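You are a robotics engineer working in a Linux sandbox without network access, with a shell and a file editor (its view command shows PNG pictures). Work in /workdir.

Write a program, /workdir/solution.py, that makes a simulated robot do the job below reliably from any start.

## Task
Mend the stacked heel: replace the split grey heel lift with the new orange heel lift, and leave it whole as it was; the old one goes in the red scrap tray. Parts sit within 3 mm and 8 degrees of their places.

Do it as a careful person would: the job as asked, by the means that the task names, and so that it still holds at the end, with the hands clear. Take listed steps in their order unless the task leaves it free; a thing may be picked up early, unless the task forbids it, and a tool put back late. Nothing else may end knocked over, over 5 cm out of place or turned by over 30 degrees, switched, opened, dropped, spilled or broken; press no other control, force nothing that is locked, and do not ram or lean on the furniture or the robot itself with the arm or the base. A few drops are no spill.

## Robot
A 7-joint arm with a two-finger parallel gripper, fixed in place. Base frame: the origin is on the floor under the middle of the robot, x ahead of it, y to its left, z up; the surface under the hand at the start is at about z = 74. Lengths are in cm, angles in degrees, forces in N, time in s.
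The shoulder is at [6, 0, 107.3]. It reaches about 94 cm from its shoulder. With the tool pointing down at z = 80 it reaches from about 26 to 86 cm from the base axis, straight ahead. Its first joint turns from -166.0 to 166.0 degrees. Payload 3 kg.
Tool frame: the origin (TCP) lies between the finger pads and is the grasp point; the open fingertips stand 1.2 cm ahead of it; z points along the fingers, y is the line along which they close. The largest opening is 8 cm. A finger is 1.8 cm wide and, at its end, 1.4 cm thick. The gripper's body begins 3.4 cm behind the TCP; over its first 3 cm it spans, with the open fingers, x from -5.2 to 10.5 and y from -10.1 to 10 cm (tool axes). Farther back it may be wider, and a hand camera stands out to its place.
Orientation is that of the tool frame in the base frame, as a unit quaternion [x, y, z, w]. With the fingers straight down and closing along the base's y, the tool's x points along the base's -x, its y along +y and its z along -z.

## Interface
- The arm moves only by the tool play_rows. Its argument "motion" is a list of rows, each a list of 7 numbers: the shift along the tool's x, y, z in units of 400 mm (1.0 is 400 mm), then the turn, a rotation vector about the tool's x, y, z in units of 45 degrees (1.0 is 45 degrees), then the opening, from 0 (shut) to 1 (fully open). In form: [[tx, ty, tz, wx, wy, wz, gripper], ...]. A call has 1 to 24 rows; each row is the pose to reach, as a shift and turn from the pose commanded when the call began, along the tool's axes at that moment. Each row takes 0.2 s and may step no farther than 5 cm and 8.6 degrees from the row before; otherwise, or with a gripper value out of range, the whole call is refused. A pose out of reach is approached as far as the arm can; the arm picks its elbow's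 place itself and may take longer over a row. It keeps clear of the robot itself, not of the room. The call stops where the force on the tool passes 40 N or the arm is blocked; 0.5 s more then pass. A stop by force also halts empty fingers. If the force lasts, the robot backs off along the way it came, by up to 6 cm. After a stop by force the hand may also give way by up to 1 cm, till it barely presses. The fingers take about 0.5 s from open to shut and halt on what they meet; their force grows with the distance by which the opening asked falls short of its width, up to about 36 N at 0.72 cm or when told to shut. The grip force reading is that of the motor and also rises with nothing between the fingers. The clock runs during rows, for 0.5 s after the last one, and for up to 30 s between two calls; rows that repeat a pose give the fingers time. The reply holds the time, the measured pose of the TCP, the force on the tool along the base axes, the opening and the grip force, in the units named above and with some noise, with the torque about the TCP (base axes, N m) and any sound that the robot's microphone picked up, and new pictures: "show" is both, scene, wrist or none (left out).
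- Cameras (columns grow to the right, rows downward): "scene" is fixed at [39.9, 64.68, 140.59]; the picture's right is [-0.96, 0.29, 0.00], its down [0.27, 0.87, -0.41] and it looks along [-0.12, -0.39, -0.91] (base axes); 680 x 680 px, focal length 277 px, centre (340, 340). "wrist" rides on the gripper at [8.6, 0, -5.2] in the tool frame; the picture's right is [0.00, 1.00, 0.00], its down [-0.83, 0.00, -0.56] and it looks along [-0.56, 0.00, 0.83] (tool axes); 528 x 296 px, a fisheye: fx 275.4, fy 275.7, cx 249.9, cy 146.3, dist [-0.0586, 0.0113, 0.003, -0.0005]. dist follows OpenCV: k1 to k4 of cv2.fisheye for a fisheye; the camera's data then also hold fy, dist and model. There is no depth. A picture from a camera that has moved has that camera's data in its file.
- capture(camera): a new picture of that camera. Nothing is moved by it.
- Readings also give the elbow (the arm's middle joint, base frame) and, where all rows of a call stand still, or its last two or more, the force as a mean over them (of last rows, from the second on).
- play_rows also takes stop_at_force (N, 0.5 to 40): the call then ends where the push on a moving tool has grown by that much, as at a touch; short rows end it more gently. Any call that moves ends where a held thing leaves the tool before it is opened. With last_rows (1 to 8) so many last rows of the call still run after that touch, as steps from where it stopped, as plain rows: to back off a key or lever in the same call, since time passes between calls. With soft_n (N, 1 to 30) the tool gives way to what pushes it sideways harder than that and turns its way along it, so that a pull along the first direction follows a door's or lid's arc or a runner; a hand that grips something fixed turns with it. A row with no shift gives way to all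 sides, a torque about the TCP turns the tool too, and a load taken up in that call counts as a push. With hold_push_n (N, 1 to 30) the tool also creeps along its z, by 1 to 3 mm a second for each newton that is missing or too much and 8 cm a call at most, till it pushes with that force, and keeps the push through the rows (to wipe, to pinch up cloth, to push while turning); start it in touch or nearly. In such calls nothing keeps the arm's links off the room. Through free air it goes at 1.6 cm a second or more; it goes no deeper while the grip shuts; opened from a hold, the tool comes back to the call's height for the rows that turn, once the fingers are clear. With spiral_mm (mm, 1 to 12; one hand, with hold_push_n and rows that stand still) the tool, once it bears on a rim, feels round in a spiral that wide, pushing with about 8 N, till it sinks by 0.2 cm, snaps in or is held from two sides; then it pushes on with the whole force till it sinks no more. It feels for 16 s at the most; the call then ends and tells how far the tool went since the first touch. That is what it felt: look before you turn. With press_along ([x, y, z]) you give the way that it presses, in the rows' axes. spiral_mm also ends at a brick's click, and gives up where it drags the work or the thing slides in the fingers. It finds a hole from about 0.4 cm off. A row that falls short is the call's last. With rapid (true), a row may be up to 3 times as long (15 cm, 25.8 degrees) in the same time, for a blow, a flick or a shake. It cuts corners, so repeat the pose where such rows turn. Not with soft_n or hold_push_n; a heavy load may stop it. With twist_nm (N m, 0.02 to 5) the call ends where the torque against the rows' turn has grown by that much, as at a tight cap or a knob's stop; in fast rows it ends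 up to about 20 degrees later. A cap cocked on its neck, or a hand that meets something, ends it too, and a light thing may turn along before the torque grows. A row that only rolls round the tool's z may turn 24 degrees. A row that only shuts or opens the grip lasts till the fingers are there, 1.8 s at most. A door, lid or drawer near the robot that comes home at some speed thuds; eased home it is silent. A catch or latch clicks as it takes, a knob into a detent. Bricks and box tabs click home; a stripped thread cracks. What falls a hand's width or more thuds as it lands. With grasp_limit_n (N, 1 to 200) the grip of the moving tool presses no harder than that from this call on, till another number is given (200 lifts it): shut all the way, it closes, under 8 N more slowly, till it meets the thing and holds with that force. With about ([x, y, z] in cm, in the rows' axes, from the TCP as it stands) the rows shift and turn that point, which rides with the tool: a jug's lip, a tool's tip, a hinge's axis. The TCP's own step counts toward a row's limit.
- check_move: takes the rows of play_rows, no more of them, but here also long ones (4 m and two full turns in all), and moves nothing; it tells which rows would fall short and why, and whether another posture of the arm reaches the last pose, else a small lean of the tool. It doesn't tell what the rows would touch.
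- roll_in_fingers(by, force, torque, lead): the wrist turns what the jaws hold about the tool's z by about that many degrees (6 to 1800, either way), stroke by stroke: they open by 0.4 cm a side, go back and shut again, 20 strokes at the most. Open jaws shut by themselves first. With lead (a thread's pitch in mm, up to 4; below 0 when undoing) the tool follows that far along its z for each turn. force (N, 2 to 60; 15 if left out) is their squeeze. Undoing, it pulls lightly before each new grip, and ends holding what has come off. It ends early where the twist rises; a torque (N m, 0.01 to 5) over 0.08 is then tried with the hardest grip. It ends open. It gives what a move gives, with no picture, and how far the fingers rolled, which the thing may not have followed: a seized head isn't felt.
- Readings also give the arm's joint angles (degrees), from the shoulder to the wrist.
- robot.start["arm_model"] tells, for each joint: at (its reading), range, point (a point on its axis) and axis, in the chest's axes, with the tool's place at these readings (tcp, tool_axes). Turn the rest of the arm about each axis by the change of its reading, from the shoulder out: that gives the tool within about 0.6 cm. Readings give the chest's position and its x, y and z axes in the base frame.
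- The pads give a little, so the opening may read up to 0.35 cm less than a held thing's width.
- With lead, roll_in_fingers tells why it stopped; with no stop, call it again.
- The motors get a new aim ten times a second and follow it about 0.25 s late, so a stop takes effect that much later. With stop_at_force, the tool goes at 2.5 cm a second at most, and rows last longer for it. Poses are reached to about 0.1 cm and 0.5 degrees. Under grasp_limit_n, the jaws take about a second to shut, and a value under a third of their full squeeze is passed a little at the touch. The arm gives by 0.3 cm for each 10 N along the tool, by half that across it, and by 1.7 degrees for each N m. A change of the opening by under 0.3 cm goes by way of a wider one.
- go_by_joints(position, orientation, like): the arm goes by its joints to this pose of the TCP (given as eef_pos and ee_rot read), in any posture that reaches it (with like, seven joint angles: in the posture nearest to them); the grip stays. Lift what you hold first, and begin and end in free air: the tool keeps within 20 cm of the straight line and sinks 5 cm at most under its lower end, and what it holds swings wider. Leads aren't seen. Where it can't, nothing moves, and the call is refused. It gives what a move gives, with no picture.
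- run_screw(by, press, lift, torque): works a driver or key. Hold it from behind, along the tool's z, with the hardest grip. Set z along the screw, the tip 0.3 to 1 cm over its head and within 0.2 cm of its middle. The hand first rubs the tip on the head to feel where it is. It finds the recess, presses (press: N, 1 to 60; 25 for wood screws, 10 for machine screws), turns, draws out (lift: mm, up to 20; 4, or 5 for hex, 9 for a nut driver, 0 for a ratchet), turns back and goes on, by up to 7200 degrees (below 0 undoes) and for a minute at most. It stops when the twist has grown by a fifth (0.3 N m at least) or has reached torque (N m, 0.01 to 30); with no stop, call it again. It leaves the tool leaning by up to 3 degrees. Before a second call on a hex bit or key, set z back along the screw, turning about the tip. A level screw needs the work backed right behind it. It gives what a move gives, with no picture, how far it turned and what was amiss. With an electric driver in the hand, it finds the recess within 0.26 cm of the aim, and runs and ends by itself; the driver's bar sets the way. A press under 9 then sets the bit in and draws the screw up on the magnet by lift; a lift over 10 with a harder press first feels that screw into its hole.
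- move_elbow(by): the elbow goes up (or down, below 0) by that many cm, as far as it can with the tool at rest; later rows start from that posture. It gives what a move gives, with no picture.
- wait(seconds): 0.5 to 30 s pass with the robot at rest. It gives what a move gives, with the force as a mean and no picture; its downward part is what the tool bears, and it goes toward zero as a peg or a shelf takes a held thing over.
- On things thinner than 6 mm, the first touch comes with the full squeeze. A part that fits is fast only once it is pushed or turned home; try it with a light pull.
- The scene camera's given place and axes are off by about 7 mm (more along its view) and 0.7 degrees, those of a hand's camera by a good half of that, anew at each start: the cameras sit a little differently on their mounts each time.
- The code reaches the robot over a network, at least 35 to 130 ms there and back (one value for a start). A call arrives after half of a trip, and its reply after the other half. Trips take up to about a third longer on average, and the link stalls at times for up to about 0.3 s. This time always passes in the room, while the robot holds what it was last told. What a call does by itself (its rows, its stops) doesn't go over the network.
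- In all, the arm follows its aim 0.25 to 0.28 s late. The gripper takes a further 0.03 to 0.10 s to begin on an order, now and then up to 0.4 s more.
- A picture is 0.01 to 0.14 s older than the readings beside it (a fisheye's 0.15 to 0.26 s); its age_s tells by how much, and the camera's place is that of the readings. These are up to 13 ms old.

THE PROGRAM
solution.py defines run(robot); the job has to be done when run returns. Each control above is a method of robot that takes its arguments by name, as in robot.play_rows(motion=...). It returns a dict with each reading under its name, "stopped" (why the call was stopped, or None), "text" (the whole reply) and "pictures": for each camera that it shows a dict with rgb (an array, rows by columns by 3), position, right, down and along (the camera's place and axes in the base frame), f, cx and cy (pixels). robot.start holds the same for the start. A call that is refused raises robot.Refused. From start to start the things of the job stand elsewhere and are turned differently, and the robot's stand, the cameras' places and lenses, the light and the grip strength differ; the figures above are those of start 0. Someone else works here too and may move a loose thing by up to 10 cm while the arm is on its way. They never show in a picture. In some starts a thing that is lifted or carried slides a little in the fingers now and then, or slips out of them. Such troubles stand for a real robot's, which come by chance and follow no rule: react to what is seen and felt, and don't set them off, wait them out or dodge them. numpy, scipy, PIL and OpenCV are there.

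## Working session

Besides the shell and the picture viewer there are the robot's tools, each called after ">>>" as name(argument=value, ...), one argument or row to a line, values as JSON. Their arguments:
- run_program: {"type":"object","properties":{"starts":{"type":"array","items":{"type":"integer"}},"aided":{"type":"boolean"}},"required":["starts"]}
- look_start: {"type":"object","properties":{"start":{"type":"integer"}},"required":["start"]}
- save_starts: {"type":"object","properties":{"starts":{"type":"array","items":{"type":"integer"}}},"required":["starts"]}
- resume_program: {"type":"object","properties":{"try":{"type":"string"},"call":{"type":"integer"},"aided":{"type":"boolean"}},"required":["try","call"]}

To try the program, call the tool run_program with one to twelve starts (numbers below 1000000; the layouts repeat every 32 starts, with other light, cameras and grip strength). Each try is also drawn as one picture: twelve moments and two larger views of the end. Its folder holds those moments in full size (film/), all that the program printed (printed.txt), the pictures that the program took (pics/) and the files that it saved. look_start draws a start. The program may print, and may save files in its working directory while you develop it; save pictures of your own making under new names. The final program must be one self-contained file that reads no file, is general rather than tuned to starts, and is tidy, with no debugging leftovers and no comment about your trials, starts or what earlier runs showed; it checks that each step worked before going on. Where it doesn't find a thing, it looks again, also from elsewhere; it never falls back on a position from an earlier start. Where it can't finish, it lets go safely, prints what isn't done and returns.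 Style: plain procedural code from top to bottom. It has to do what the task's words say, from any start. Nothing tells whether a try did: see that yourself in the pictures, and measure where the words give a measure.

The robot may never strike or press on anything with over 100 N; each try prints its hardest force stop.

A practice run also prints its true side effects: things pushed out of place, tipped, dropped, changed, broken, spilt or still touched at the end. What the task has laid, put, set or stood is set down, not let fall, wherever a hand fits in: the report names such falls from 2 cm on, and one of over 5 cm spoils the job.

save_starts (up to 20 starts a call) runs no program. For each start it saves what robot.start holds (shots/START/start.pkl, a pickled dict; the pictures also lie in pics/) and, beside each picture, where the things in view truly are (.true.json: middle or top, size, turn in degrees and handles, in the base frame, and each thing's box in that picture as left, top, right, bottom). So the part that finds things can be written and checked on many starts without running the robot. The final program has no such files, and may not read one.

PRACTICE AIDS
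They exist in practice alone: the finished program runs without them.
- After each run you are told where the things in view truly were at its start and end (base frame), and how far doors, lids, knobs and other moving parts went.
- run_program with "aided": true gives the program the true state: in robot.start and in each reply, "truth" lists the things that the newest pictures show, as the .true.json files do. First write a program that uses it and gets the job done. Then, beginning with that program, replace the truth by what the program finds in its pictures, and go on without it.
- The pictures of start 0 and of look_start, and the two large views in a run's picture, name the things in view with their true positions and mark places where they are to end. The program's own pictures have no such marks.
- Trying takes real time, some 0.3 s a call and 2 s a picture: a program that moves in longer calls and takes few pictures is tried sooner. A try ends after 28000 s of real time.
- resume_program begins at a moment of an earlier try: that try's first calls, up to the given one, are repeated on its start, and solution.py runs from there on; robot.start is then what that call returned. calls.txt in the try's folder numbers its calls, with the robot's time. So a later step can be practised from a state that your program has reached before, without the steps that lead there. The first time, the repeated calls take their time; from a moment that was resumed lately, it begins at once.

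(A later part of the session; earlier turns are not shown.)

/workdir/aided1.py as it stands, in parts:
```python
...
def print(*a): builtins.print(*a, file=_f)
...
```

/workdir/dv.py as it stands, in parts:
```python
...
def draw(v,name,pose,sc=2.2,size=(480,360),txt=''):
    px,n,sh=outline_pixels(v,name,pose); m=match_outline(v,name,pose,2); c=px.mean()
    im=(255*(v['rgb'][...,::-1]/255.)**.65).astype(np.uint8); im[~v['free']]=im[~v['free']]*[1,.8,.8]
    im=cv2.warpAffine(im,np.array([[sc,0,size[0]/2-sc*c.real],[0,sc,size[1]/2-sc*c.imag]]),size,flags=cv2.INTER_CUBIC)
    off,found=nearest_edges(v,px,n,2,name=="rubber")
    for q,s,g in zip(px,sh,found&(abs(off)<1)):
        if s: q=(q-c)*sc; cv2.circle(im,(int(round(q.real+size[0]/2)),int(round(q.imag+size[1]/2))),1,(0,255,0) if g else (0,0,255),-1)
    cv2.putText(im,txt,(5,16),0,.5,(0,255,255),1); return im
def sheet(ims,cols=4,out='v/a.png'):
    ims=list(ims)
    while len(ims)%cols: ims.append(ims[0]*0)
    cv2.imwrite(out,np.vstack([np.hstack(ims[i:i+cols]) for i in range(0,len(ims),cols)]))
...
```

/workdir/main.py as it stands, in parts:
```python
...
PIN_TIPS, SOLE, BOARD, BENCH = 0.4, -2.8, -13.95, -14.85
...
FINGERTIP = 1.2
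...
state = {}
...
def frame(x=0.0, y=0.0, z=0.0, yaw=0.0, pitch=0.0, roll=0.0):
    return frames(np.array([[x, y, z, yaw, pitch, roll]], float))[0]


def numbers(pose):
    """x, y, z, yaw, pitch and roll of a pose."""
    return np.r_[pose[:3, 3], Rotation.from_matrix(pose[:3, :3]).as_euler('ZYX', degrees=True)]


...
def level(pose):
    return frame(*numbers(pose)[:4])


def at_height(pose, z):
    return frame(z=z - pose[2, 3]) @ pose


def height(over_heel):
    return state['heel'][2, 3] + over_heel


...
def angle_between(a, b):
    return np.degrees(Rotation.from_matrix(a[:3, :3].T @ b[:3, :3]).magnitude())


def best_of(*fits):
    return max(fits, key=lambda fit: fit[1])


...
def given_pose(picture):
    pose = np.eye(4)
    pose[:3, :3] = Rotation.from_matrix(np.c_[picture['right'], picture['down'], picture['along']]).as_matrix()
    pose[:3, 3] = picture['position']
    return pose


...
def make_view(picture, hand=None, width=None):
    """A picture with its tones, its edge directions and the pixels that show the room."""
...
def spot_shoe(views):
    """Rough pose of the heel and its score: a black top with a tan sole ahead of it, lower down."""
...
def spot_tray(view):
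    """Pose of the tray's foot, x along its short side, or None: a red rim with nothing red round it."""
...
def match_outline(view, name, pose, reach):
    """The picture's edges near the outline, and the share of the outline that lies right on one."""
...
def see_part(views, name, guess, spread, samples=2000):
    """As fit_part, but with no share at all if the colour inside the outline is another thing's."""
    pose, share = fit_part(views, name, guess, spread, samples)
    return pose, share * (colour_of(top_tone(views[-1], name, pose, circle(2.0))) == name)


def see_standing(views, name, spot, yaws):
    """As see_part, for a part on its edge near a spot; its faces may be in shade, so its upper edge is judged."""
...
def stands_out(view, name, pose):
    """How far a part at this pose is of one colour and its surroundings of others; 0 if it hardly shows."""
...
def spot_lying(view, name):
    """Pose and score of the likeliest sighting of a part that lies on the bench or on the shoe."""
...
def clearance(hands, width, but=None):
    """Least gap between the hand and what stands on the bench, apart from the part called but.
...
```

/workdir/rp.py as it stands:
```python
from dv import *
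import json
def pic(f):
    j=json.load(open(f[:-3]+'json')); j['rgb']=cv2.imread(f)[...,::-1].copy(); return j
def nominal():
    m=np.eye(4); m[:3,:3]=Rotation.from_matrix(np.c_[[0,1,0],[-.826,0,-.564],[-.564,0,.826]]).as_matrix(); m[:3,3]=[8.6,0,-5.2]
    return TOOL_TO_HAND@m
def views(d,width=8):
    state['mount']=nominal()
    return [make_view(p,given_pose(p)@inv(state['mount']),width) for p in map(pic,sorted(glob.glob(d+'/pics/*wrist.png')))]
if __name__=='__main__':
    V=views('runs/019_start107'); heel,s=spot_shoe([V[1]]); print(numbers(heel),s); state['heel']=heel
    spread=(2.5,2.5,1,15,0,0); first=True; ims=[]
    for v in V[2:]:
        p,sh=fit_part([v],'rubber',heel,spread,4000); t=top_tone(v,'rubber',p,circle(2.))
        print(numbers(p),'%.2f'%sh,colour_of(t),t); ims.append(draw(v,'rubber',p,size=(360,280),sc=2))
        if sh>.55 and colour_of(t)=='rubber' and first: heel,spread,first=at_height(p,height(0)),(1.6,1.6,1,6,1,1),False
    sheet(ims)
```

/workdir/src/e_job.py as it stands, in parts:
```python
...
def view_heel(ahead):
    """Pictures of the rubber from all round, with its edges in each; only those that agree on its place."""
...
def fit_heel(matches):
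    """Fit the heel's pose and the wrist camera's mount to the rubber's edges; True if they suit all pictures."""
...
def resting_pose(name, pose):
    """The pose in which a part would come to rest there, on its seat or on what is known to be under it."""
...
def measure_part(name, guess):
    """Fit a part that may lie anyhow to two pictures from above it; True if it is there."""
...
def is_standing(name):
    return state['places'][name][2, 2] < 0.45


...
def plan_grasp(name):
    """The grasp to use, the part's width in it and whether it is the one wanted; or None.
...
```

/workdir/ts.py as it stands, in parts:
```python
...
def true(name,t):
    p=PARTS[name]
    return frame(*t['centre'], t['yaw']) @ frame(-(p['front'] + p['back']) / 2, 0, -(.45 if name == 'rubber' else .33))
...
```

>>> run_program(
  starts=[124,125,126,127,128,129,130,131,132,133,134,135],
  aided=false,
)

```text
start 124: the program ran to its end; ended at 399 s after 242 calls; force stops 0; side effects: none; picture: runs/025_start124/film.png
truly, at the start (base frame, cm): beige heel lift middle [36.9, 63.8, 86.3], turned 45.0 degrees; new orange heel lift middle [54.6, 57.4, 76.0], turned 45.0 degrees; brown heel lift middle [37.0, 63.8, 87.7], turned 45.0 degrees; cream heel lift middle [37.0, 63.9, 88.4], turned 45.0 degrees; rubber top piece middle [37.1, 63.9, 89.3], turned 45.0 degrees; split grey heel lift middle [36.9, 63.8, 87.0], turned 45.0 degrees; scrap top [63.8, 49.6, 75.3], turned -45.0 degrees; yellow right-foot shoe last middle [69.8, -21.8, 107.4], turned 144.0 degrees
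truly, at the end (base frame, cm): beige heel lift middle [36.9, 63.8, 86.3], turned 45.0 degrees; new orange heel lift middle [37.0, 63.9, 87.0], turned 45.0 degrees; brown heel lift middle [37.0, 63.9, 87.7], turned 45.0 degrees; cream heel lift middle [37.1, 63.9, 88.4], turned 45.0 degrees; rubber top piece middle [37.1, 63.9, 89.3], turned 45.0 degrees; split grey heel lift middle [63.4, 49.8, 75.6], turned -44.0 degrees; scrap top [63.8, 49.6, 75.3], turned -45.0 degrees; heeling stand middle [43.3, 70.2, 82.1], turned 45.0 degrees; heel board middle [43.3, 70.1, 74.8], turned -45.0 degrees; red scrap tray middle [63.8, 49.6, 76.3], turned -45.0 degrees; heel leaflet middle [62.2, 90.0, 87.3], turned -49.0 degrees
The heel is mended and the split lift is in the scrap tray.

start 125: the program ran to its end; ended at 447 s after 278 calls; force stops 0; side effects: none; picture: runs/025_start125/film.png
truly, at the start (base frame, cm): beige heel lift middle [76.2, 24.0, 86.3], turned 0.0 degrees; new orange heel lift middle [84.2, 7.0, 76.0], turned 0.0 degrees; brown heel lift middle [76.3, 24.0, 87.7], turned 0.0 degrees; cream heel lift middle [76.4, 24.0, 88.4], turned 0.0 degrees; rubber top piece middle [76.4, 24.0, 89.3], turned 0.0 degrees; split grey heel lift middle [76.2, 24.0, 87.0], turned 0.0 degrees; scrap top [85.2, -5.0, 75.3], turned -90.0 degrees
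truly, at the end (base frame, cm): beige heel lift middle [76.2, 24.1, 86.3], turned 0.0 degrees; new orange heel lift middle [76.3, 24.1, 87.0], turned 0.0 degrees; brown heel lift middle [76.3, 24.0, 87.7], turned 0.0 degrees; cream heel lift middle [76.4, 24.0, 88.4], turned 0.0 degrees; rubber top piece middle [76.4, 24.0, 89.3], turned 0.0 degrees; split grey heel lift middle [85.2, -4.9, 75.6], turned -89.0 degrees; scrap top [85.2, -5.0, 75.3], turned -90.0 degrees; heeling stand middle [85.2, 24.0, 82.1], turned 0.0 degrees; heel board middle [85.2, 24.0, 74.8], turned -90.0 degrees; red scrap tray middle [85.2, -5.0, 76.3], turned -90.0 degrees; heel leaflet middle [113.5, 26.7, 87.3], turned -87.0 degrees
The heel is mended and the split lift is in the scrap tray.

start 126: the program ran to its end; ended at 438 s after 274 calls; force stops 0; side effects: none; picture: runs/025_start126/film.png
truly, at the start (base frame, cm): beige heel lift middle [29.8, 63.8, 86.3], turned 45.0 degrees; new orange heel lift middle [47.5, 57.4, 76.0], turned 45.0 degrees; brown heel lift middle [29.9, 63.8, 87.7], turned 45.0 degrees; cream heel lift middle [29.9, 63.9, 88.4], turned 45.0 degrees; rubber top piece middle [30.0, 63.9, 89.3], turned 45.0 degrees; split grey heel lift middle [29.9, 63.8, 87.0], turned 45.0 degrees; scrap top [56.7, 49.6, 75.3], turned -45.0 degrees; yellow right-foot shoe last middle [62.8, -21.8, 107.4], turned 144.0 degrees
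truly, at the end (base frame, cm): beige heel lift middle [29.9, 63.7, 86.3], turned 45.0 degrees; new orange heel lift middle [29.9, 63.9, 87.0], turned 45.0 degrees; brown heel lift middle [30.0, 63.8, 87.7], turned 45.0 degrees; cream heel lift middle [30.0, 63.8, 88.4], turned 45.0 degrees; rubber top piece middle [30.0, 63.9, 89.3], turned 45.0 degrees; split grey heel lift middle [56.1, 49.8, 75.6], turned -45.0 degrees; scrap top [56.7, 49.6, 75.3], turned -45.0 degrees; heeling stand middle [36.2, 70.1, 82.1], turned 45.0 degrees; heel board middle [36.2, 70.1, 74.8], turned -45.0 degrees; red scrap tray middle [56.7, 49.6, 76.3], turned -45.0 degrees; heel leaflet middle [59.2, 86.4, 87.3], turned -43.0 degrees
The heel is mended and the split lift is in the scrap tray.

start 127: the program ran to its end; ended at 513 s after 320 calls; force stops 0; side effects: none; picture: runs/025_start127/film.png
truly, at the start (base frame, cm): beige heel lift middle [33.4, 53.2, 86.3], turned 45.0 degrees; new orange heel lift middle [51.1, 46.8, 76.0], turned 45.0 degrees; brown heel lift middle [33.4, 53.2, 87.7], turned 45.0 degrees; cream heel lift middle [33.5, 53.3, 88.4], turned 45.0 degrees; rubber top piece middle [33.5, 53.3, 89.3], turned 45.0 degrees; split grey heel lift middle [33.4, 53.2, 87.0], turned 45.0 degrees; scrap top [60.2, 39.0, 75.3], turned -45.0 degrees
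truly, at the end (base frame, cm): beige heel lift middle [33.4, 53.1, 86.3], turned 45.0 degrees; new orange heel lift middle [33.5, 53.2, 87.0], turned 44.0 degrees; brown heel lift middle [33.5, 53.2, 87.7], turned 45.0 degrees; cream heel lift middle [33.5, 53.3, 88.4], turned 45.0 degrees; rubber top piece middle [33.5, 53.3, 89.3], turned 45.0 degrees; split grey heel lift middle [59.1, 39.6, 75.6], turned -45.0 degrees; scrap top [60.3, 39.1, 75.3], turned -45.0 degrees; heeling stand middle [39.7, 59.5, 82.1], turned 45.0 degrees; heel board middle [39.7, 59.5, 74.8], turned -45.0 degrees; red scrap tray middle [60.3, 39.1, 76.3], turned -45.0 degrees; heel leaflet middle [60.4, 78.2, 87.3], turned -48.0 degrees
The heel is mended and the split lift is in the scrap tray.

start 128: the program ran to its end; ended at 439 s after 206 calls; force stops 0; side effects: hl worn was dropped, not set down; picture: runs/025_start128/film.png
truly, at the start (base frame, cm): beige heel lift middle [40.4, 46.1, 86.3], turned 45.0 degrees; new orange heel lift middle [58.1, 39.8, 76.0], turned 45.0 degrees; brown heel lift middle [40.5, 46.2, 87.7], turned 45.0 degrees; cream heel lift middle [40.5, 46.2, 88.4], turned 45.0 degrees; rubber top piece middle [40.6, 46.2, 89.3], turned 45.0 degrees; split grey heel lift middle [40.5, 46.1, 87.0], turned 45.0 degrees; scrap top [67.3, 32.0, 75.3], turned -45.0 degrees; heeling stand middle [46.8, 52.5, 82.1], turned 45.0 degrees; heel board middle [46.8, 52.5, 74.8], turned -45.0 degrees
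truly, at the end (base frame, cm): beige heel lift middle [40.4, 46.2, 86.3], turned 45.0 degrees; new orange heel lift middle [58.1, 39.8, 76.0], turned 45.0 degrees; brown heel lift middle [23.1, 43.0, 74.3], turned 44.0 degrees; cream heel lift middle [37.6, 29.3, 74.3], turned 45.0 degrees; rubber top piece middle [16.4, 63.4, 75.3], turned 138.0 degrees; split grey heel lift middle [60.4, 33.1, 77.4], turned -20.0 degrees; scrap top [67.3, 32.0, 75.3], turned -45.0 degrees; red scrap tray middle [67.3, 32.0, 76.3], turned -45.0 degrees; heeling stand middle [46.8, 52.5, 82.1], turned 45.0 degrees; heel board middle [46.8, 52.5, 74.8], turned -45.0 degrees; heel leaflet middle [67.5, 69.8, 87.3], turned -44.0 degrees
Stopped: the grey part stands where the hand cannot tip it over. Not done: scrap the grey lift; stack the orange, brown and cream lifts; put the rubber on and press it home.

start 129: the program ran to its end; ended at 392 s after 248 calls; force stops 0; side effects: none; picture: runs/025_start129/film.png
truly, at the start (base frame, cm): beige heel lift middle [33.3, 60.2, 86.3], turned 45.0 degrees; new orange heel lift middle [51.1, 53.9, 76.0], turned 45.0 degrees; brown heel lift middle [33.4, 60.3, 87.7], turned 45.0 degrees; cream heel lift middle [33.5, 60.4, 88.4], turned 45.0 degrees; rubber top piece middle [33.5, 60.4, 89.3], turned 45.0 degrees; split grey heel lift middle [33.4, 60.3, 87.0], turned 45.0 degrees; scrap top [60.2, 46.1, 75.3], turned -45.0 degrees; heeling stand middle [39.7, 66.6, 82.1], turned 45.0 degrees
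truly, at the end (base frame, cm): beige heel lift middle [33.4, 60.2, 86.3], turned 45.0 degrees; new orange heel lift middle [33.4, 60.4, 87.0], turned 45.0 degrees; brown heel lift middle [33.5, 60.3, 87.7], turned 45.0 degrees; cream heel lift middle [33.5, 60.5, 88.4], turned 45.0 degrees; rubber top piece middle [33.5, 60.4, 89.3], turned 45.0 degrees; split grey heel lift middle [60.0, 46.1, 75.6], turned -45.0 degrees; scrap top [60.3, 46.1, 75.3], turned -45.0 degrees; heeling stand middle [39.7, 66.6, 82.1], turned 45.0 degrees; heel board middle [39.7, 66.6, 74.8], turned -45.0 degrees; red scrap tray middle [60.3, 46.1, 76.3], turned -45.0 degrees; heel leaflet middle [65.6, 81.4, 87.3], turned -47.0 degrees
The heel is mended and the split lift is in the scrap tray.

start 130: the program ran to its end; ended at 403 s after 255 calls; force stops 0; side effects: none; picture: runs/025_start130/film.png
truly, at the start (base frame, cm): beige heel lift middle [36.9, 56.7, 86.3], turned 45.0 degrees; new orange heel lift middle [54.6, 50.4, 76.0], turned 45.0 degrees; brown heel lift middle [36.9, 56.8, 87.7], turned 45.0 degrees; cream heel lift middle [37.0, 56.8, 88.4], turned 45.0 degrees; rubber top piece middle [37.0, 56.9, 89.3], turned 45.0 degrees; split grey heel lift middle [36.9, 56.7, 87.0], turned 45.0 degrees; scrap top [63.8, 42.6, 75.3], turned -45.0 degrees
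truly, at the end (base frame, cm): beige heel lift middle [36.8, 56.8, 86.3], turned 45.0 degrees; new orange heel lift middle [36.9, 56.8, 87.0], turned 45.0 degrees; brown heel lift middle [37.0, 56.9, 87.7], turned 45.0 degrees; cream heel lift middle [37.0, 56.9, 88.4], turned 45.0 degrees; rubber top piece middle [37.0, 56.9, 89.3], turned 45.0 degrees; split grey heel lift middle [63.3, 42.7, 75.6], turned -45.0 degrees; scrap top [63.8, 42.6, 75.3], turned -45.0 degrees; heeling stand middle [43.3, 63.1, 82.1], turned 45.0 degrees; heel board middle [43.3, 63.1, 74.8], turned -45.0 degrees; red scrap tray middle [63.8, 42.6, 76.3], turned -45.0 degrees; heel leaflet middle [63.5, 81.6, 87.3], turned -49.0 degrees
The heel is mended and the split lift is in the scrap tray.

start 131: the program ran to its end; ended at 403 s after 238 calls; force stops 0; side effects: none; picture: runs/025_start131/film.png
truly, at the start (base frame, cm): beige heel lift middle [40.4, 46.1, 86.3], turned 45.0 degrees; new orange heel lift middle [58.1, 39.8, 76.0], turned 45.0 degrees; brown heel lift middle [40.5, 46.2, 87.7], turned 45.0 degrees; cream heel lift middle [40.5, 46.2, 88.4], turned 45.0 degrees; rubber top piece middle [40.6, 46.2, 89.3], turned 45.0 degrees; split grey heel lift middle [40.5, 46.1, 87.0], turned 45.0 degrees; scrap top [67.3, 32.0, 75.3], turned -45.0 degrees; heeling stand middle [46.8, 52.5, 82.1], turned 45.0 degrees; heel board middle [46.8, 52.5, 74.8], turned -45.0 degrees
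truly, at the end (base frame, cm): beige heel lift middle [40.4, 46.1, 86.3], turned 45.0 degrees; new orange heel lift middle [40.5, 46.2, 87.0], turned 45.0 degrees; brown heel lift middle [40.5, 46.2, 87.7], turned 45.0 degrees; cream heel lift middle [40.6, 46.2, 88.4], turned 45.0 degrees; rubber top piece middle [40.6, 46.3, 89.3], turned 45.0 degrees; split grey heel lift middle [67.0, 32.3, 75.6], turned -45.0 degrees; scrap top [67.3, 32.0, 75.3], turned -45.0 degrees; heeling stand middle [46.8, 52.5, 82.1], turned 45.0 degrees; heel board middle [46.8, 52.5, 74.8], turned -45.0 degrees; red scrap tray middle [67.3, 32.0, 76.3], turned -45.0 degrees; heel leaflet middle [72.3, 67.5, 87.3], turned -47.0 degrees
The heel is mended and the split lift is in the scrap tray.

start 132: the program ran to its end; ended at 393 s after 237 calls; force stops 0; side effects: none; picture: runs/025_start132/film.png
truly, at the start (base frame, cm): beige heel lift middle [43.9, 56.7, 86.3], turned 45.0 degrees; new orange heel lift middle [61.7, 50.4, 76.0], turned 45.0 degrees; brown heel lift middle [44.0, 56.8, 87.7], turned 45.0 degrees; cream heel lift middle [44.1, 56.8, 88.4], turned 45.0 degrees; rubber top piece middle [44.1, 56.9, 89.3], turned 45.0 degrees; split grey heel lift middle [44.0, 56.7, 87.0], turned 45.0 degrees; scrap top [70.8, 42.6, 75.3], turned -45.0 degrees
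truly, at the end (base frame, cm): beige heel lift middle [44.0, 56.7, 86.3], turned 45.0 degrees; new orange heel lift middle [44.1, 56.7, 87.0], turned 45.0 degrees; brown heel lift middle [44.1, 56.8, 87.7], turned 45.0 degrees; cream heel lift middle [44.1, 56.9, 88.4], turned 45.0 degrees; rubber top piece middle [44.1, 56.9, 89.3], turned 45.0 degrees; split grey heel lift middle [70.3, 42.9, 75.6], turned -46.0 degrees; scrap top [70.8, 42.6, 75.3], turned -45.0 degrees; heeling stand middle [50.3, 63.1, 82.1], turned 45.0 degrees; heel board middle [50.3, 63.1, 74.8], turned -45.0 degrees; red scrap tray middle [70.8, 42.6, 76.3], turned -45.0 degrees; heel leaflet middle [64.3, 89.0, 87.3], turned -47.0 degrees
The heel is mended and the split lift is in the scrap tray.

start 133: the program ran to its end; ended at 378 s after 227 calls; force stops 0; side effects: none; picture: runs/025_start133/film.png
truly, at the start (base frame, cm): beige heel lift middle [33.4, 67.3, 86.3], turned 45.0 degrees; new orange heel lift middle [51.1, 61.0, 76.0], turned 45.0 degrees; brown heel lift middle [33.4, 67.4, 87.7], turned 45.0 degrees; cream heel lift middle [33.5, 67.4, 88.4], turned 45.0 degrees; rubber top piece middle [33.5, 67.5, 89.3], turned 45.0 degrees; split grey heel lift middle [33.4, 67.3, 87.0], turned 45.0 degrees; scrap top [60.2, 53.2, 75.3], turned -45.0 degrees
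truly, at the end (base frame, cm): beige heel lift middle [33.4, 67.3, 86.3], turned 45.0 degrees; new orange heel lift middle [33.3, 67.4, 87.0], turned 45.0 degrees; brown heel lift middle [33.4, 67.4, 87.7], turned 45.0 degrees; cream heel lift middle [33.4, 67.4, 88.4], turned 45.0 degrees; rubber top piece middle [33.5, 67.5, 89.3], turned 45.0 degrees; split grey heel lift middle [60.0, 53.4, 75.6], turned -45.0 degrees; scrap top [60.2, 53.2, 75.3], turned -45.0 degrees; heeling stand middle [39.7, 73.7, 82.1], turned 45.0 degrees; heel board middle [39.7, 73.7, 74.8], turned -45.0 degrees; red scrap tray middle [60.2, 53.2, 76.3], turned -45.0 degrees; heel leaflet middle [62.2, 89.8, 87.3], turned -49.0 degrees
The heel is mended and the split lift is in the scrap tray.

start 134: the program ran to its end; ended at 408 s after 247 calls; force stops 0; side effects: none; picture: runs/025_start134/film.png
truly, at the start (base frame, cm): beige heel lift middle [36.9, 63.8, 86.3], turned 45.0 degrees; new orange heel lift middle [54.6, 57.5, 76.0], turned 45.0 degrees; brown heel lift middle [36.9, 63.9, 87.7], turned 45.0 degrees; cream heel lift middle [37.0, 63.9, 88.4], turned 45.0 degrees; rubber top piece middle [37.0, 63.9, 89.3], turned 45.0 degrees; split grey heel lift middle [36.9, 63.8, 87.0], turned 45.0 degrees; scrap top [63.8, 49.7, 75.3], turned -45.0 degrees
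truly, at the end (base frame, cm): beige heel lift middle [36.9, 63.8, 86.3], turned 45.0 degrees; new orange heel lift middle [37.0, 63.9, 87.0], turned 45.0 degrees; brown heel lift middle [37.0, 63.8, 87.7], turned 45.0 degrees; cream heel lift middle [37.0, 63.9, 88.4], turned 45.0 degrees; rubber top piece middle [37.0, 63.9, 89.3], turned 45.0 degrees; split grey heel lift middle [63.3, 49.6, 75.6], turned -46.0 degrees; scrap top [63.8, 49.7, 75.3], turned -45.0 degrees; heeling stand middle [43.3, 70.2, 82.1], turned 45.0 degrees; heel board middle [43.2, 70.2, 74.8], turned -45.0 degrees; heel leaflet middle [62.0, 89.3, 87.3], turned -43.0 degrees; red scrap tray middle [63.8, 49.7, 76.3], turned -45.0 degrees
The heel is mended and the split lift is in the scrap tray.

start 135: the program ran to its end; ended at 467 s after 281 calls; force stops 0; side effects: none; picture: runs/025_start135/film.png
truly, at the start (base frame, cm): beige heel lift middle [40.4, 60.2, 86.3], turned 45.0 degrees; new orange heel lift middle [58.1, 53.9, 76.0], turned 45.0 degrees; brown heel lift middle [40.5, 60.3, 87.7], turned 45.0 degrees; cream heel lift middle [40.5, 60.3, 88.4], turned 45.0 degrees; rubber top piece middle [40.6, 60.4, 89.3], turned 45.0 degrees; split grey heel lift middle [40.5, 60.3, 87.0], turned 45.0 degrees; scrap top [67.3, 46.1, 75.3], turned -45.0 degrees
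truly, at the end (base frame, cm): beige heel lift middle [40.4, 60.3, 86.3], turned 45.0 degrees; new orange heel lift middle [40.5, 60.3, 87.0], turned 45.0 degrees; brown heel lift middle [40.6, 60.3, 87.7], turned 45.0 degrees; cream heel lift middle [40.6, 60.4, 88.4], turned 45.0 degrees; rubber top piece middle [40.6, 60.4, 89.3], turned 45.0 degrees; split grey heel lift middle [66.9, 46.1, 75.6], turned -45.0 degrees; scrap top [67.3, 46.1, 75.3], turned -45.0 degrees; heeling stand middle [46.8, 66.6, 82.1], turned 45.0 degrees; heel board middle [46.8, 66.6, 74.8], turned -45.0 degrees; red scrap tray middle [67.3, 46.1, 76.3], turned -45.0 degrees; heel leaflet middle [63.8, 88.0, 87.3], turned -43.0 degrees
The heel is mended and the split lift is in the scrap tray.
```

View /workdir/runs/025_start128/film.png

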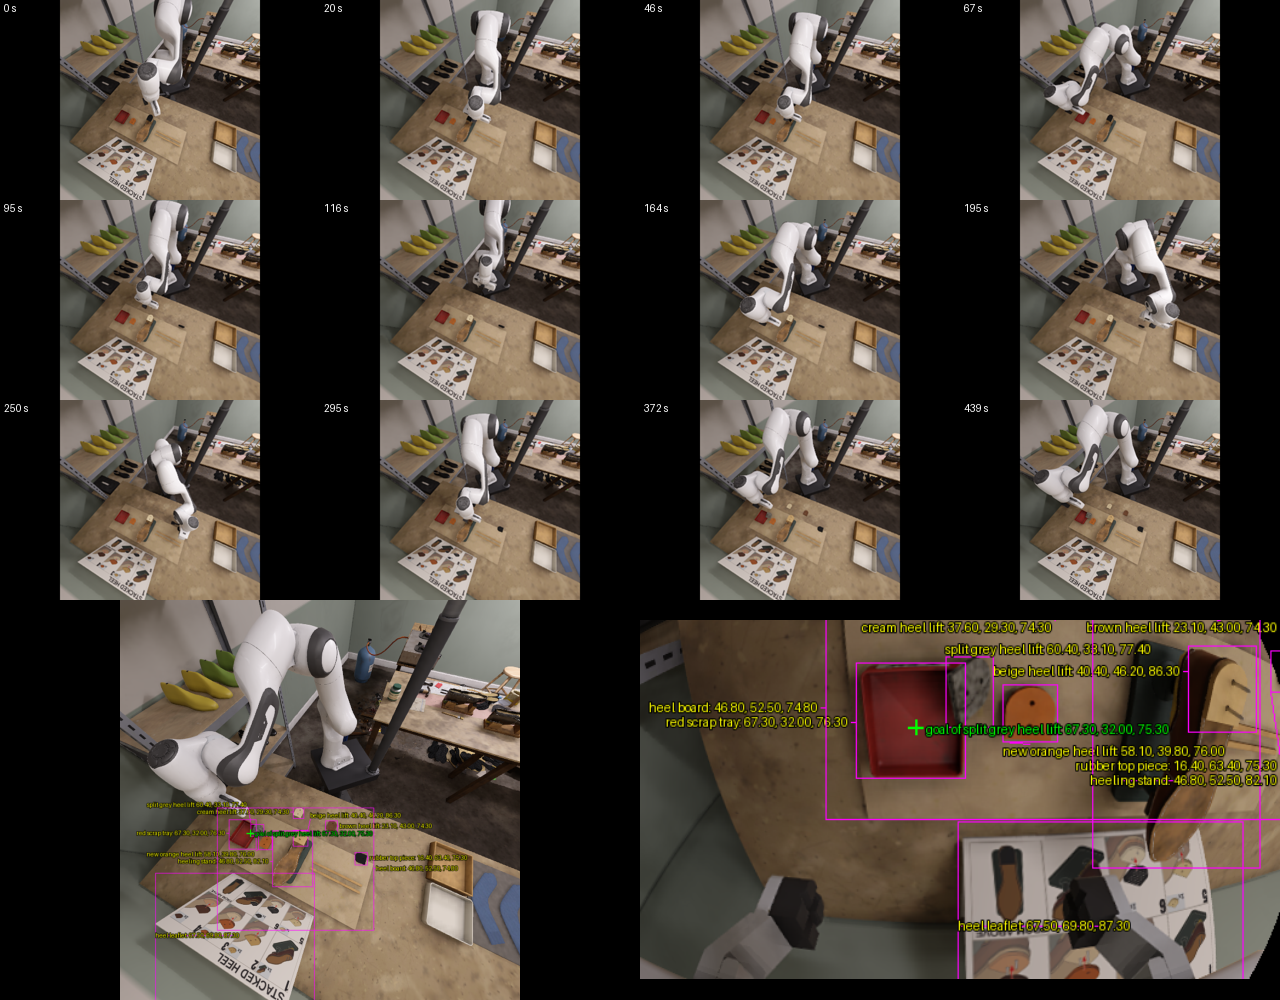

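```bash
cd /workdir; tail -42 runs/025_start128/calls.txt | tr '\n' ';'; python - <<'E'
import cv2,numpy as np,glob,os
fs=sorted(glob.glob('runs/025_start128/pics/*wrist.png'))[-6:]
ims=[cv2.imread(f) for f in fs]
for im,f in zip(ims,fs): cv2.putText(im,os.path.basename(f)[:3],(5,20),0,.7,(0,255,255),2)
cv2.imwrite('v/a.png',np.vstack([np.hstack(ims[i:i+2]) for i in range(0,6,2)]))
E
```

```text
165 324.6 s play_rows;166 334.1 s check_move;167 334.9 s play_rows;168 336.4 s play_rows;169 337.2 s play_rows;170 339.5 s play_rows;171 341.6 s play_rows;172 342.5 s play_rows;173 343.3 s play_rows;174 345.0 s play_rows;175 347.0 s play_rows;176 348.9 s play_rows;177 349.7 s play_rows;178 350.5 s play_rows;179 351.4 s play_rows;180 352.2 s play_rows;181 353.1 s play_rows;182 353.9 s play_rows;183 355.6 s play_rows;184 356.4 s play_rows;185 358.0 s play_rows;186 360.1 s play_rows;187 360.2 s check_move;188 361.0 s play_rows;189 365.3 s play_rows;190 366.7 s play_rows;191 366.9 s check_move;192 367.9 s play_rows;193 370.5 s play_rows;194 371.4 s play_rows;195 378.3 s play_rows;196 379.9 s play_rows;197 382.0 s play_rows;198 383.6 s play_rows;199 405.7 s check_move;200 407.1 s play_rows;201 408.0 s play_rows;202 414.0 s play_rows;203 414.9 s play_rows;204 416.2 s play_rows;205 417.1 s play_rows;206 438.8 s play_rows;
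```

View /workdir/v/a.png

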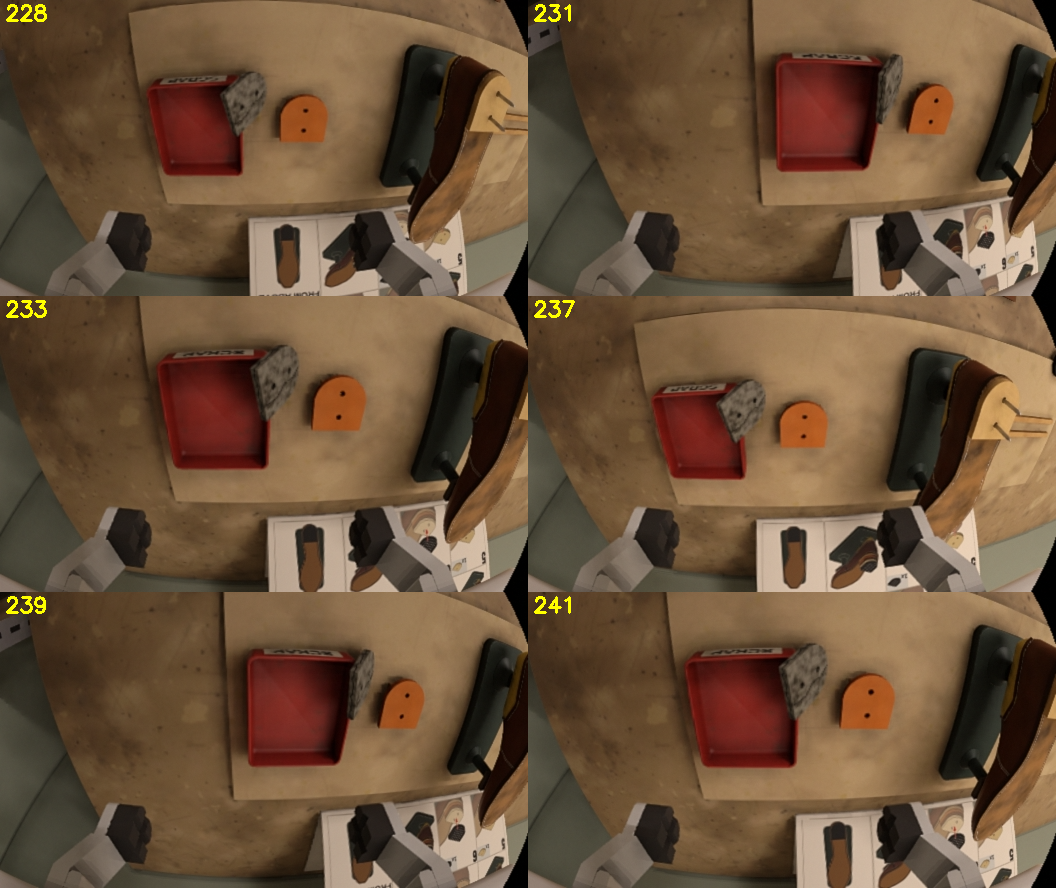

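```bash
cd /workdir && cat > /tmp/d.py <<'E'
import sys,time
from rp import *
import dv
G=dv.__dict__
d='runs/025_start128'
fs=sorted(glob.glob(d+'/pics/*wrist.png'),key=lambda f:int(os.path.basename(f).split('_')[0]))
state['mount']=nominal(); N=nominal()
def mk(f):
    p=pic(f); return make_view(p,given_pose(p)@inv(N),8)
V=[mk(f) for f in fs[:9]]
state['heel']=spot_shoe([V[1]])[0]; it=iter(V[2:])
G['move']=lambda *a,**k:True; G['travel']=lambda *a,**k:True; G['look']=lambda:next(it)
m=view_heel(0); print(fit_heel(m),numbers(state['heel']))
e=88.89-state['heel'][2,3]; state['mount']=frame(z=e)@state['mount']; state['heel']=frame(z=e)@state['heel']
W=[mk(f) for f in fs[-6:]]
state.update(tray=spot_tray(W[2]),places={'orange':frame(58.1,39.8,75.7,45)},upturned={})
print('tray',numbers(inv(state['heel'])@state['tray']))
ims=[]
for k in (0,3):
    g,s=spot_lying(W[k],'grey'); print(numbers(g),s); it=iter(W[k+1:k+3])
    print(measure_part('grey',g)); pose=state['places'].get('grey')
    if pose is None: continue
    print(numbers(pose),pose[:3,2],is_standing('grey'))
    ims+=[draw(v,'grey',pose,size=(360,280),sc=2.5) for v in W[k+1:k+3]]
    for up in (.8,1.3,1.8):
      face = frame(*pose[:2, 3], pose[2, 3] + up + FINGERTIP, np.degrees(np.arctan2(pose[1, 2], pose[0, 2])))
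      for side in (1,-1):
        print(up,side,np.array([clearance(np.array([face @ frame(side * x, yaw=yaw) for x in (3.2, -0.5)]),0,'grey') for yaw in (0, 90, 180, 270)]).ravel())
sheet(ims)
E
PYTHONPATH=.:$PYTHONPATH python /tmp/d.py
```

```text
True [40.51 46.28 88.83 44.88  0.    0.  ]
tray [  8.74 -28.79 -13.95  89.83   0.     0.  ]
[61.56 32.97 74.73 -4.28  0.    0.  ] 0.14107836417605113
True
[ 60.7   32.98  77.6  -20.61 -41.89 -22.18] [-0.45  0.57  0.69] False
0.8 1 [2.22 1.11 1.69 1.11 2.22 1.11 1.69 1.11]
0.8 -1 [1.11 1.11 1.11 1.11 1.11 1.11 1.11 1.11]
1.3 1 [2.22 1.61 1.69 1.61 2.22 1.61 1.69 1.61]
1.3 -1 [1.61 1.61 1.61 1.61 1.61 1.61 1.61 1.61]
1.8 1 [2.22 2.11 2.11 2.11 2.22 2.11 2.11 2.11]
1.8 -1 [2.11 2.11 2.11 2.11 2.11 2.11 2.11 2.11]
[ 61.81  33.63  74.19 -18.36 -41.18 -30.92] 0.41493898888723996
True
[ 60.69  32.92  77.65 -20.67 -42.33 -22.89] [-0.44  0.58  0.68] False
0.8 1 [2.15 1.16 1.64 1.16 2.15 1.16 1.64 1.16]
0.8 -1 [1.16 1.16 1.16 1.16 1.16 1.16 1.16 1.16]
1.3 1 [2.15 1.66 1.66 1.66 2.15 1.66 1.66 1.66]
1.3 -1 [1.66 1.66 1.66 1.66 1.66 1.66 1.66 1.66]
1.8 1 [2.16 2.16 2.16 2.16 2.16 2.16 2.16 2.16]
1.8 -1 [2.16 2.16 2.16 2.16 2.16 2.16 2.16 2.16]
```

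View /workdir/v/a.png

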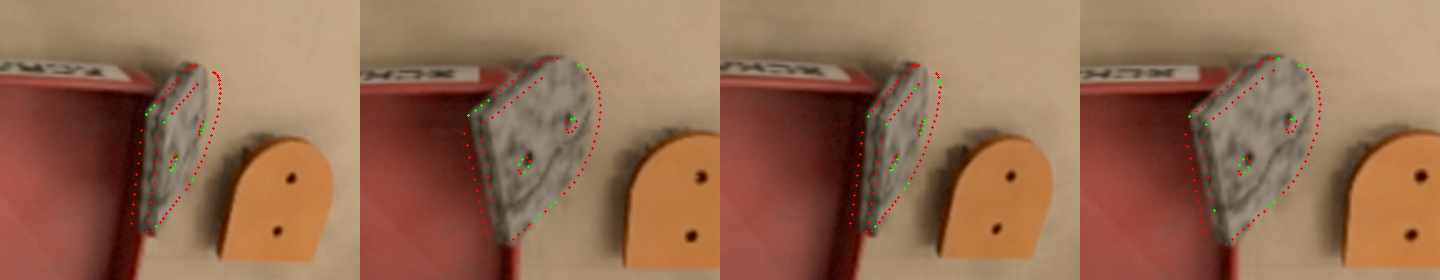

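```bash
cd /workdir && cat src/z_stand.py; cat >> /tmp/d.py <<'E'
print('-----')
for k in (0,3):
    vs=W[k+1:k+3]; g=spot_lying(W[k],'grey')[0]; closer = best_of((g, 0.3), spot_lying(vs[-1], 'grey'))[0]
    print(numbers(closer))
    p,s=see_part(vs,'grey',level(closer),(2,2,2.5,180,50,50),20000); print('lying',numbers(p),np.degrees(np.arccos(p[2,2])),s,stands_out(vs[-1],'grey',p))
    r=resting_pose('grey',p); print('rest',numbers(r),np.degrees(np.arccos(r[2,2])),angle_between(r,p), np.mean([match_outline(v,'grey',r,2)['share'] for v in vs]))
    p,s=see_standing(vs,'grey',g[:3,3],range(0,180,30)); print('standing',numbers(p),np.degrees(np.arccos(p[2,2])),s)
E
PYTHONPATH=.:$PYTHONPATH python /tmp/d.py | sed -n '/-----/,$p'
```

```text
# ---- practice only: stand parked parts on edge, to exercise the recovery
_done = set()
_park = park
def park():
    name = state['held']; _park()
    if name in _done or name == 'grey': return
    _done.add(name)
    rng = np.random.default_rng(int(state['robot'].start['pictures']['scene']['rgb'].sum()) + len(_done))
    sight(name)
    if not pick(name, make_grasp(0, -0.6, -20), 2 * PARTS[name]['half']): return
    lean, pivot = 55, frame(z=-0.85)
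    for spot in free_spots():
        for yaw in rng.permutation([90, -90, 135, -45, 60, -70, 110, 20]):
            end = spot @ frame(0, 0, 0, yaw)
            hands = np.array([end @ frame(x, 0, z, 0, pitch) @ inv(pivot) for x, z, pitch in ((-1, 3.6, lean), (0, 3.6, lean))])
            if clearance(hands, 7.5).min() < 0.3 or not all(map(reachable, hands)): continue
            travel(at_height(level(hands[0]), height(CARRY + 1.5)) @ frame(pitch=-20))
            travel(frame(z=2.0) @ hands[0]); lower(hands[0][2, 3] - 2.0)
            start = level(state['hand'] @ pivot)
            set_fingers(0, 6); state['held'] = None
            play([row_to(start @ frame(x, 0, -.1 * x, 0, lean) @ inv(pivot)) for x in np.linspace(.1, .95, 6)], stop_at_force=15)
            set_fingers(7); go_up(5, 1.0); look()
            _log('NOTE stood', name, _T[_N[name]]['tilt']); state['places'].pop(name, None)
            raise Slipped
_sight = sight
def sight(name):
    _sight(name); t = _true(name)
    if t is not None: _log('SEEN', name, _rel(state['places'][name]), 'err', numbers(inv(t) @ level(state['places'][name]))[:4], 'tilt', _T[_N[name]]['tilt'])
-----
[ 60.99  33.49  74.28  54.62  15.65 -36.96]
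lying [ 60.7   32.98  77.29 -20.61 -49.52 -18.97] 52.126122209195515 0.8058510638297872 0.7805786200597362
rest [ 60.7   32.98  77.6  -20.61 -41.89 -22.18] 46.42586756402956 8.275449266916628 0.16867612293144207
standing [60.67 30.13 76.47 68.45 71.41 21.88] 72.79017947191366 0.0
[ 60.98  33.4   74.4   54.88  14.75 -37.56]
lying [ 60.69  32.92  77.35 -20.67 -49.73 -18.77] 52.26066695040646 0.8394532143674216 0.7903439707265136
rest [ 60.69  32.92  77.65 -20.67 -42.33 -22.89] 47.0690825242777 8.469026239651333 0.16119333950046255
standing [ 62.    32.98  77.37 -48.85 -69.32   9.08] 69.59356977610841 0.0
```

```bash
cd /workdir && sed -n '1,/^print(.tray/p' /tmp/d.py > /tmp/f.py && cat >> /tmp/f.py <<'E'
rng=np.random.default_rng(0); true=frame(60.7,32.95,77.3,-20.6,-49.6,-18.9)
G['reachable']=lambda g:True; state['failed']=[]; state['places']['grey']=true
p=plan_grasp('grey'); print('plan',None if p is None else (numbers(p[0]),p[1],numbers(true@p[0]),clearance(true@p[0],p[1]+1.2,'grey')))
for trial in range(10):
    vs=W[1:3] if trial%2 else W[4:6]
    c=frame(61+rng.normal()*.5,33.4+rng.normal()*.5,74.3+rng.normal()*.4,rng.uniform(0,360)); out=[]
    def rep(p,s): out.append('%.2f (%.1f %.0f)'%(s,norm(p[:3,3]-true[:3,3]),angle_between(p,true)))
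    p,s=see_part(vs,'grey',c,(2,2,2.5,180,50,50),20000); rep(p,s)
    rep(*see_part(vs,'grey',p,(1.5,1.5,1.5,30,25,25),10000))
    t=time.time(); p,s=see_part(vs,'grey',at_height(c,height(BOARD+2.2)),(2,2,1.2,180,70,70),40000); rep(p,s)
    rep(*see_part(vs,'grey',p,(1.5,1.5,1.5,30,25,25),10000))
    print(*out,'%.0f s'%(time.time()-t),sep=' | ',flush=True)
E
PYTHONPATH=.:$PYTHONPATH python /tmp/f.py
```

```text
True [40.51 46.28 88.83 44.88  0.    0.  ]
tray [  8.74 -28.79 -13.95  89.83   0.     0.  ]
plan (array([  0.2 ,  -0.  ,   1.44, 180.  , -12.  ,   0.  ]), np.float64(5.420218181818182), array([ 60.01,  33.71,  78.34, 154.49,  38.13,  15.48]), np.float64(0.5184670205918955))
0.50 (0.3 91) | 0.55 (0.3 110) | 0.61 (0.2 31) | 0.84 (0.1 0) | 15 s
0.81 (0.0 0) | 0.81 (0.0 0) | 0.81 (0.0 0) | 0.81 (0.0 0) | 17 s
0.84 (0.1 0) | 0.84 (0.1 0) | 0.84 (0.1 0) | 0.84 (0.1 0) | 15 s
0.48 (1.4 9) | 0.81 (0.0 0) | 0.81 (0.0 0) | 0.81 (0.0 0) | 14 s
0.46 (1.7 89) | 0.50 (1.7 90) | 0.62 (0.2 32) | 0.84 (0.1 0) | 14 s
0.81 (0.0 0) | 0.81 (0.0 0) | 0.55 (0.7 101) | 0.53 (0.7 101) | 15 s
0.49 (1.5 9) | 0.84 (0.1 0) | 0.84 (0.1 0) | 0.84 (0.1 0) | 15 s
0.81 (0.0 0) | 0.81 (0.0 0) | 0.53 (0.2 90) | 0.53 (0.4 109) | 15 s
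0.57 (0.4 111) | 0.55 (0.3 111) | 0.56 (0.3 111) | 0.57 (0.3 110) | 14 s
0.57 (0.6 93) | 0.56 (0.6 93) | 0.53 (0.7 101) | 0.54 (0.7 101) | 14 s
```

```bash
cd /workdir && sed -n '1,/^print(.tray/p' /tmp/d.py > /tmp/f.py && cat >> /tmp/f.py <<'E'
rng=np.random.default_rng(int(sys.argv[1])); true=frame(60.7,32.95,77.3,-20.6,-49.6,-18.9)
for trial in range(12):
    vs=W[1:3] if trial%2 else W[4:6]
    c=frame(61+rng.normal()*.5,33.4+rng.normal()*.5,74.3+rng.normal()*.4,rng.uniform(0,360)); out=[]
    def rep(p,s): out.append('%.2f (%.1f %.0f)'%(s,norm(p[:3,3]-true[:3,3]),angle_between(p,true)))
    p,s=see_part(vs,'grey',frame(z=.5)@c,(2,2,3,180,55,55),20000); rep(p,s)
    t=time.time()
    for sp in ((1.2,1.2,1.2,180,20,20),(.6,.6,.6,180,12,12)):
        if s<.75:
            p,s=best_of((p,s),see_part(vs,'grey',p,sp,10000)); rep(p,s)
    print(*out,'%.0f s'%(time.time()-t),sep=' | ',flush=True)
E
export PYTHONPATH=.:$PYTHONPATH OMP_NUM_THREADS=1; python /tmp/f.py 0 > /tmp/f0.txt & python /tmp/f.py 1 > /tmp/f1.txt; wait; tail -q -n 12 /tmp/f0.txt /tmp/f1.txt
```

```text
0.84 (0.1 0) | 0 s
0.81 (0.0 0) | 0 s
0.54 (0.1 86) | 0.84 (0.1 0) | 3 s
0.81 (0.0 0) | 0 s
0.84 (0.1 0) | 0 s
0.81 (0.0 0) | 0 s
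0.84 (0.1 0) | 0 s
0.81 (0.0 0) | 0 s
0.57 (0.4 110) | 0.84 (0.1 0) | 3 s
0.49 (0.2 106) | 0.81 (0.0 0) | 3 s
0.84 (0.1 0) | 0 s
0.81 (0.0 0) | 0 s
0.57 (0.4 110) | 0.84 (0.1 0) | 3 s
0.57 (0.6 93) | 0.81 (0.0 0) | 3 s
0.84 (0.1 0) | 0 s
0.81 (0.0 0) | 0 s
0.56 (0.3 110) | 0.56 (0.3 111) | 0.84 (0.1 0) | 5 s
0.51 (0.3 109) | 0.81 (0.0 0) | 3 s
0.84 (0.1 0) | 0 s
0.81 (0.0 0) | 0 s
0.84 (0.1 0) | 0 s
0.54 (0.8 101) | 0.81 (0.0 0) | 3 s
0.76 (0.0 3) | 0 s
0.81 (0.0 0) | 0 s
```

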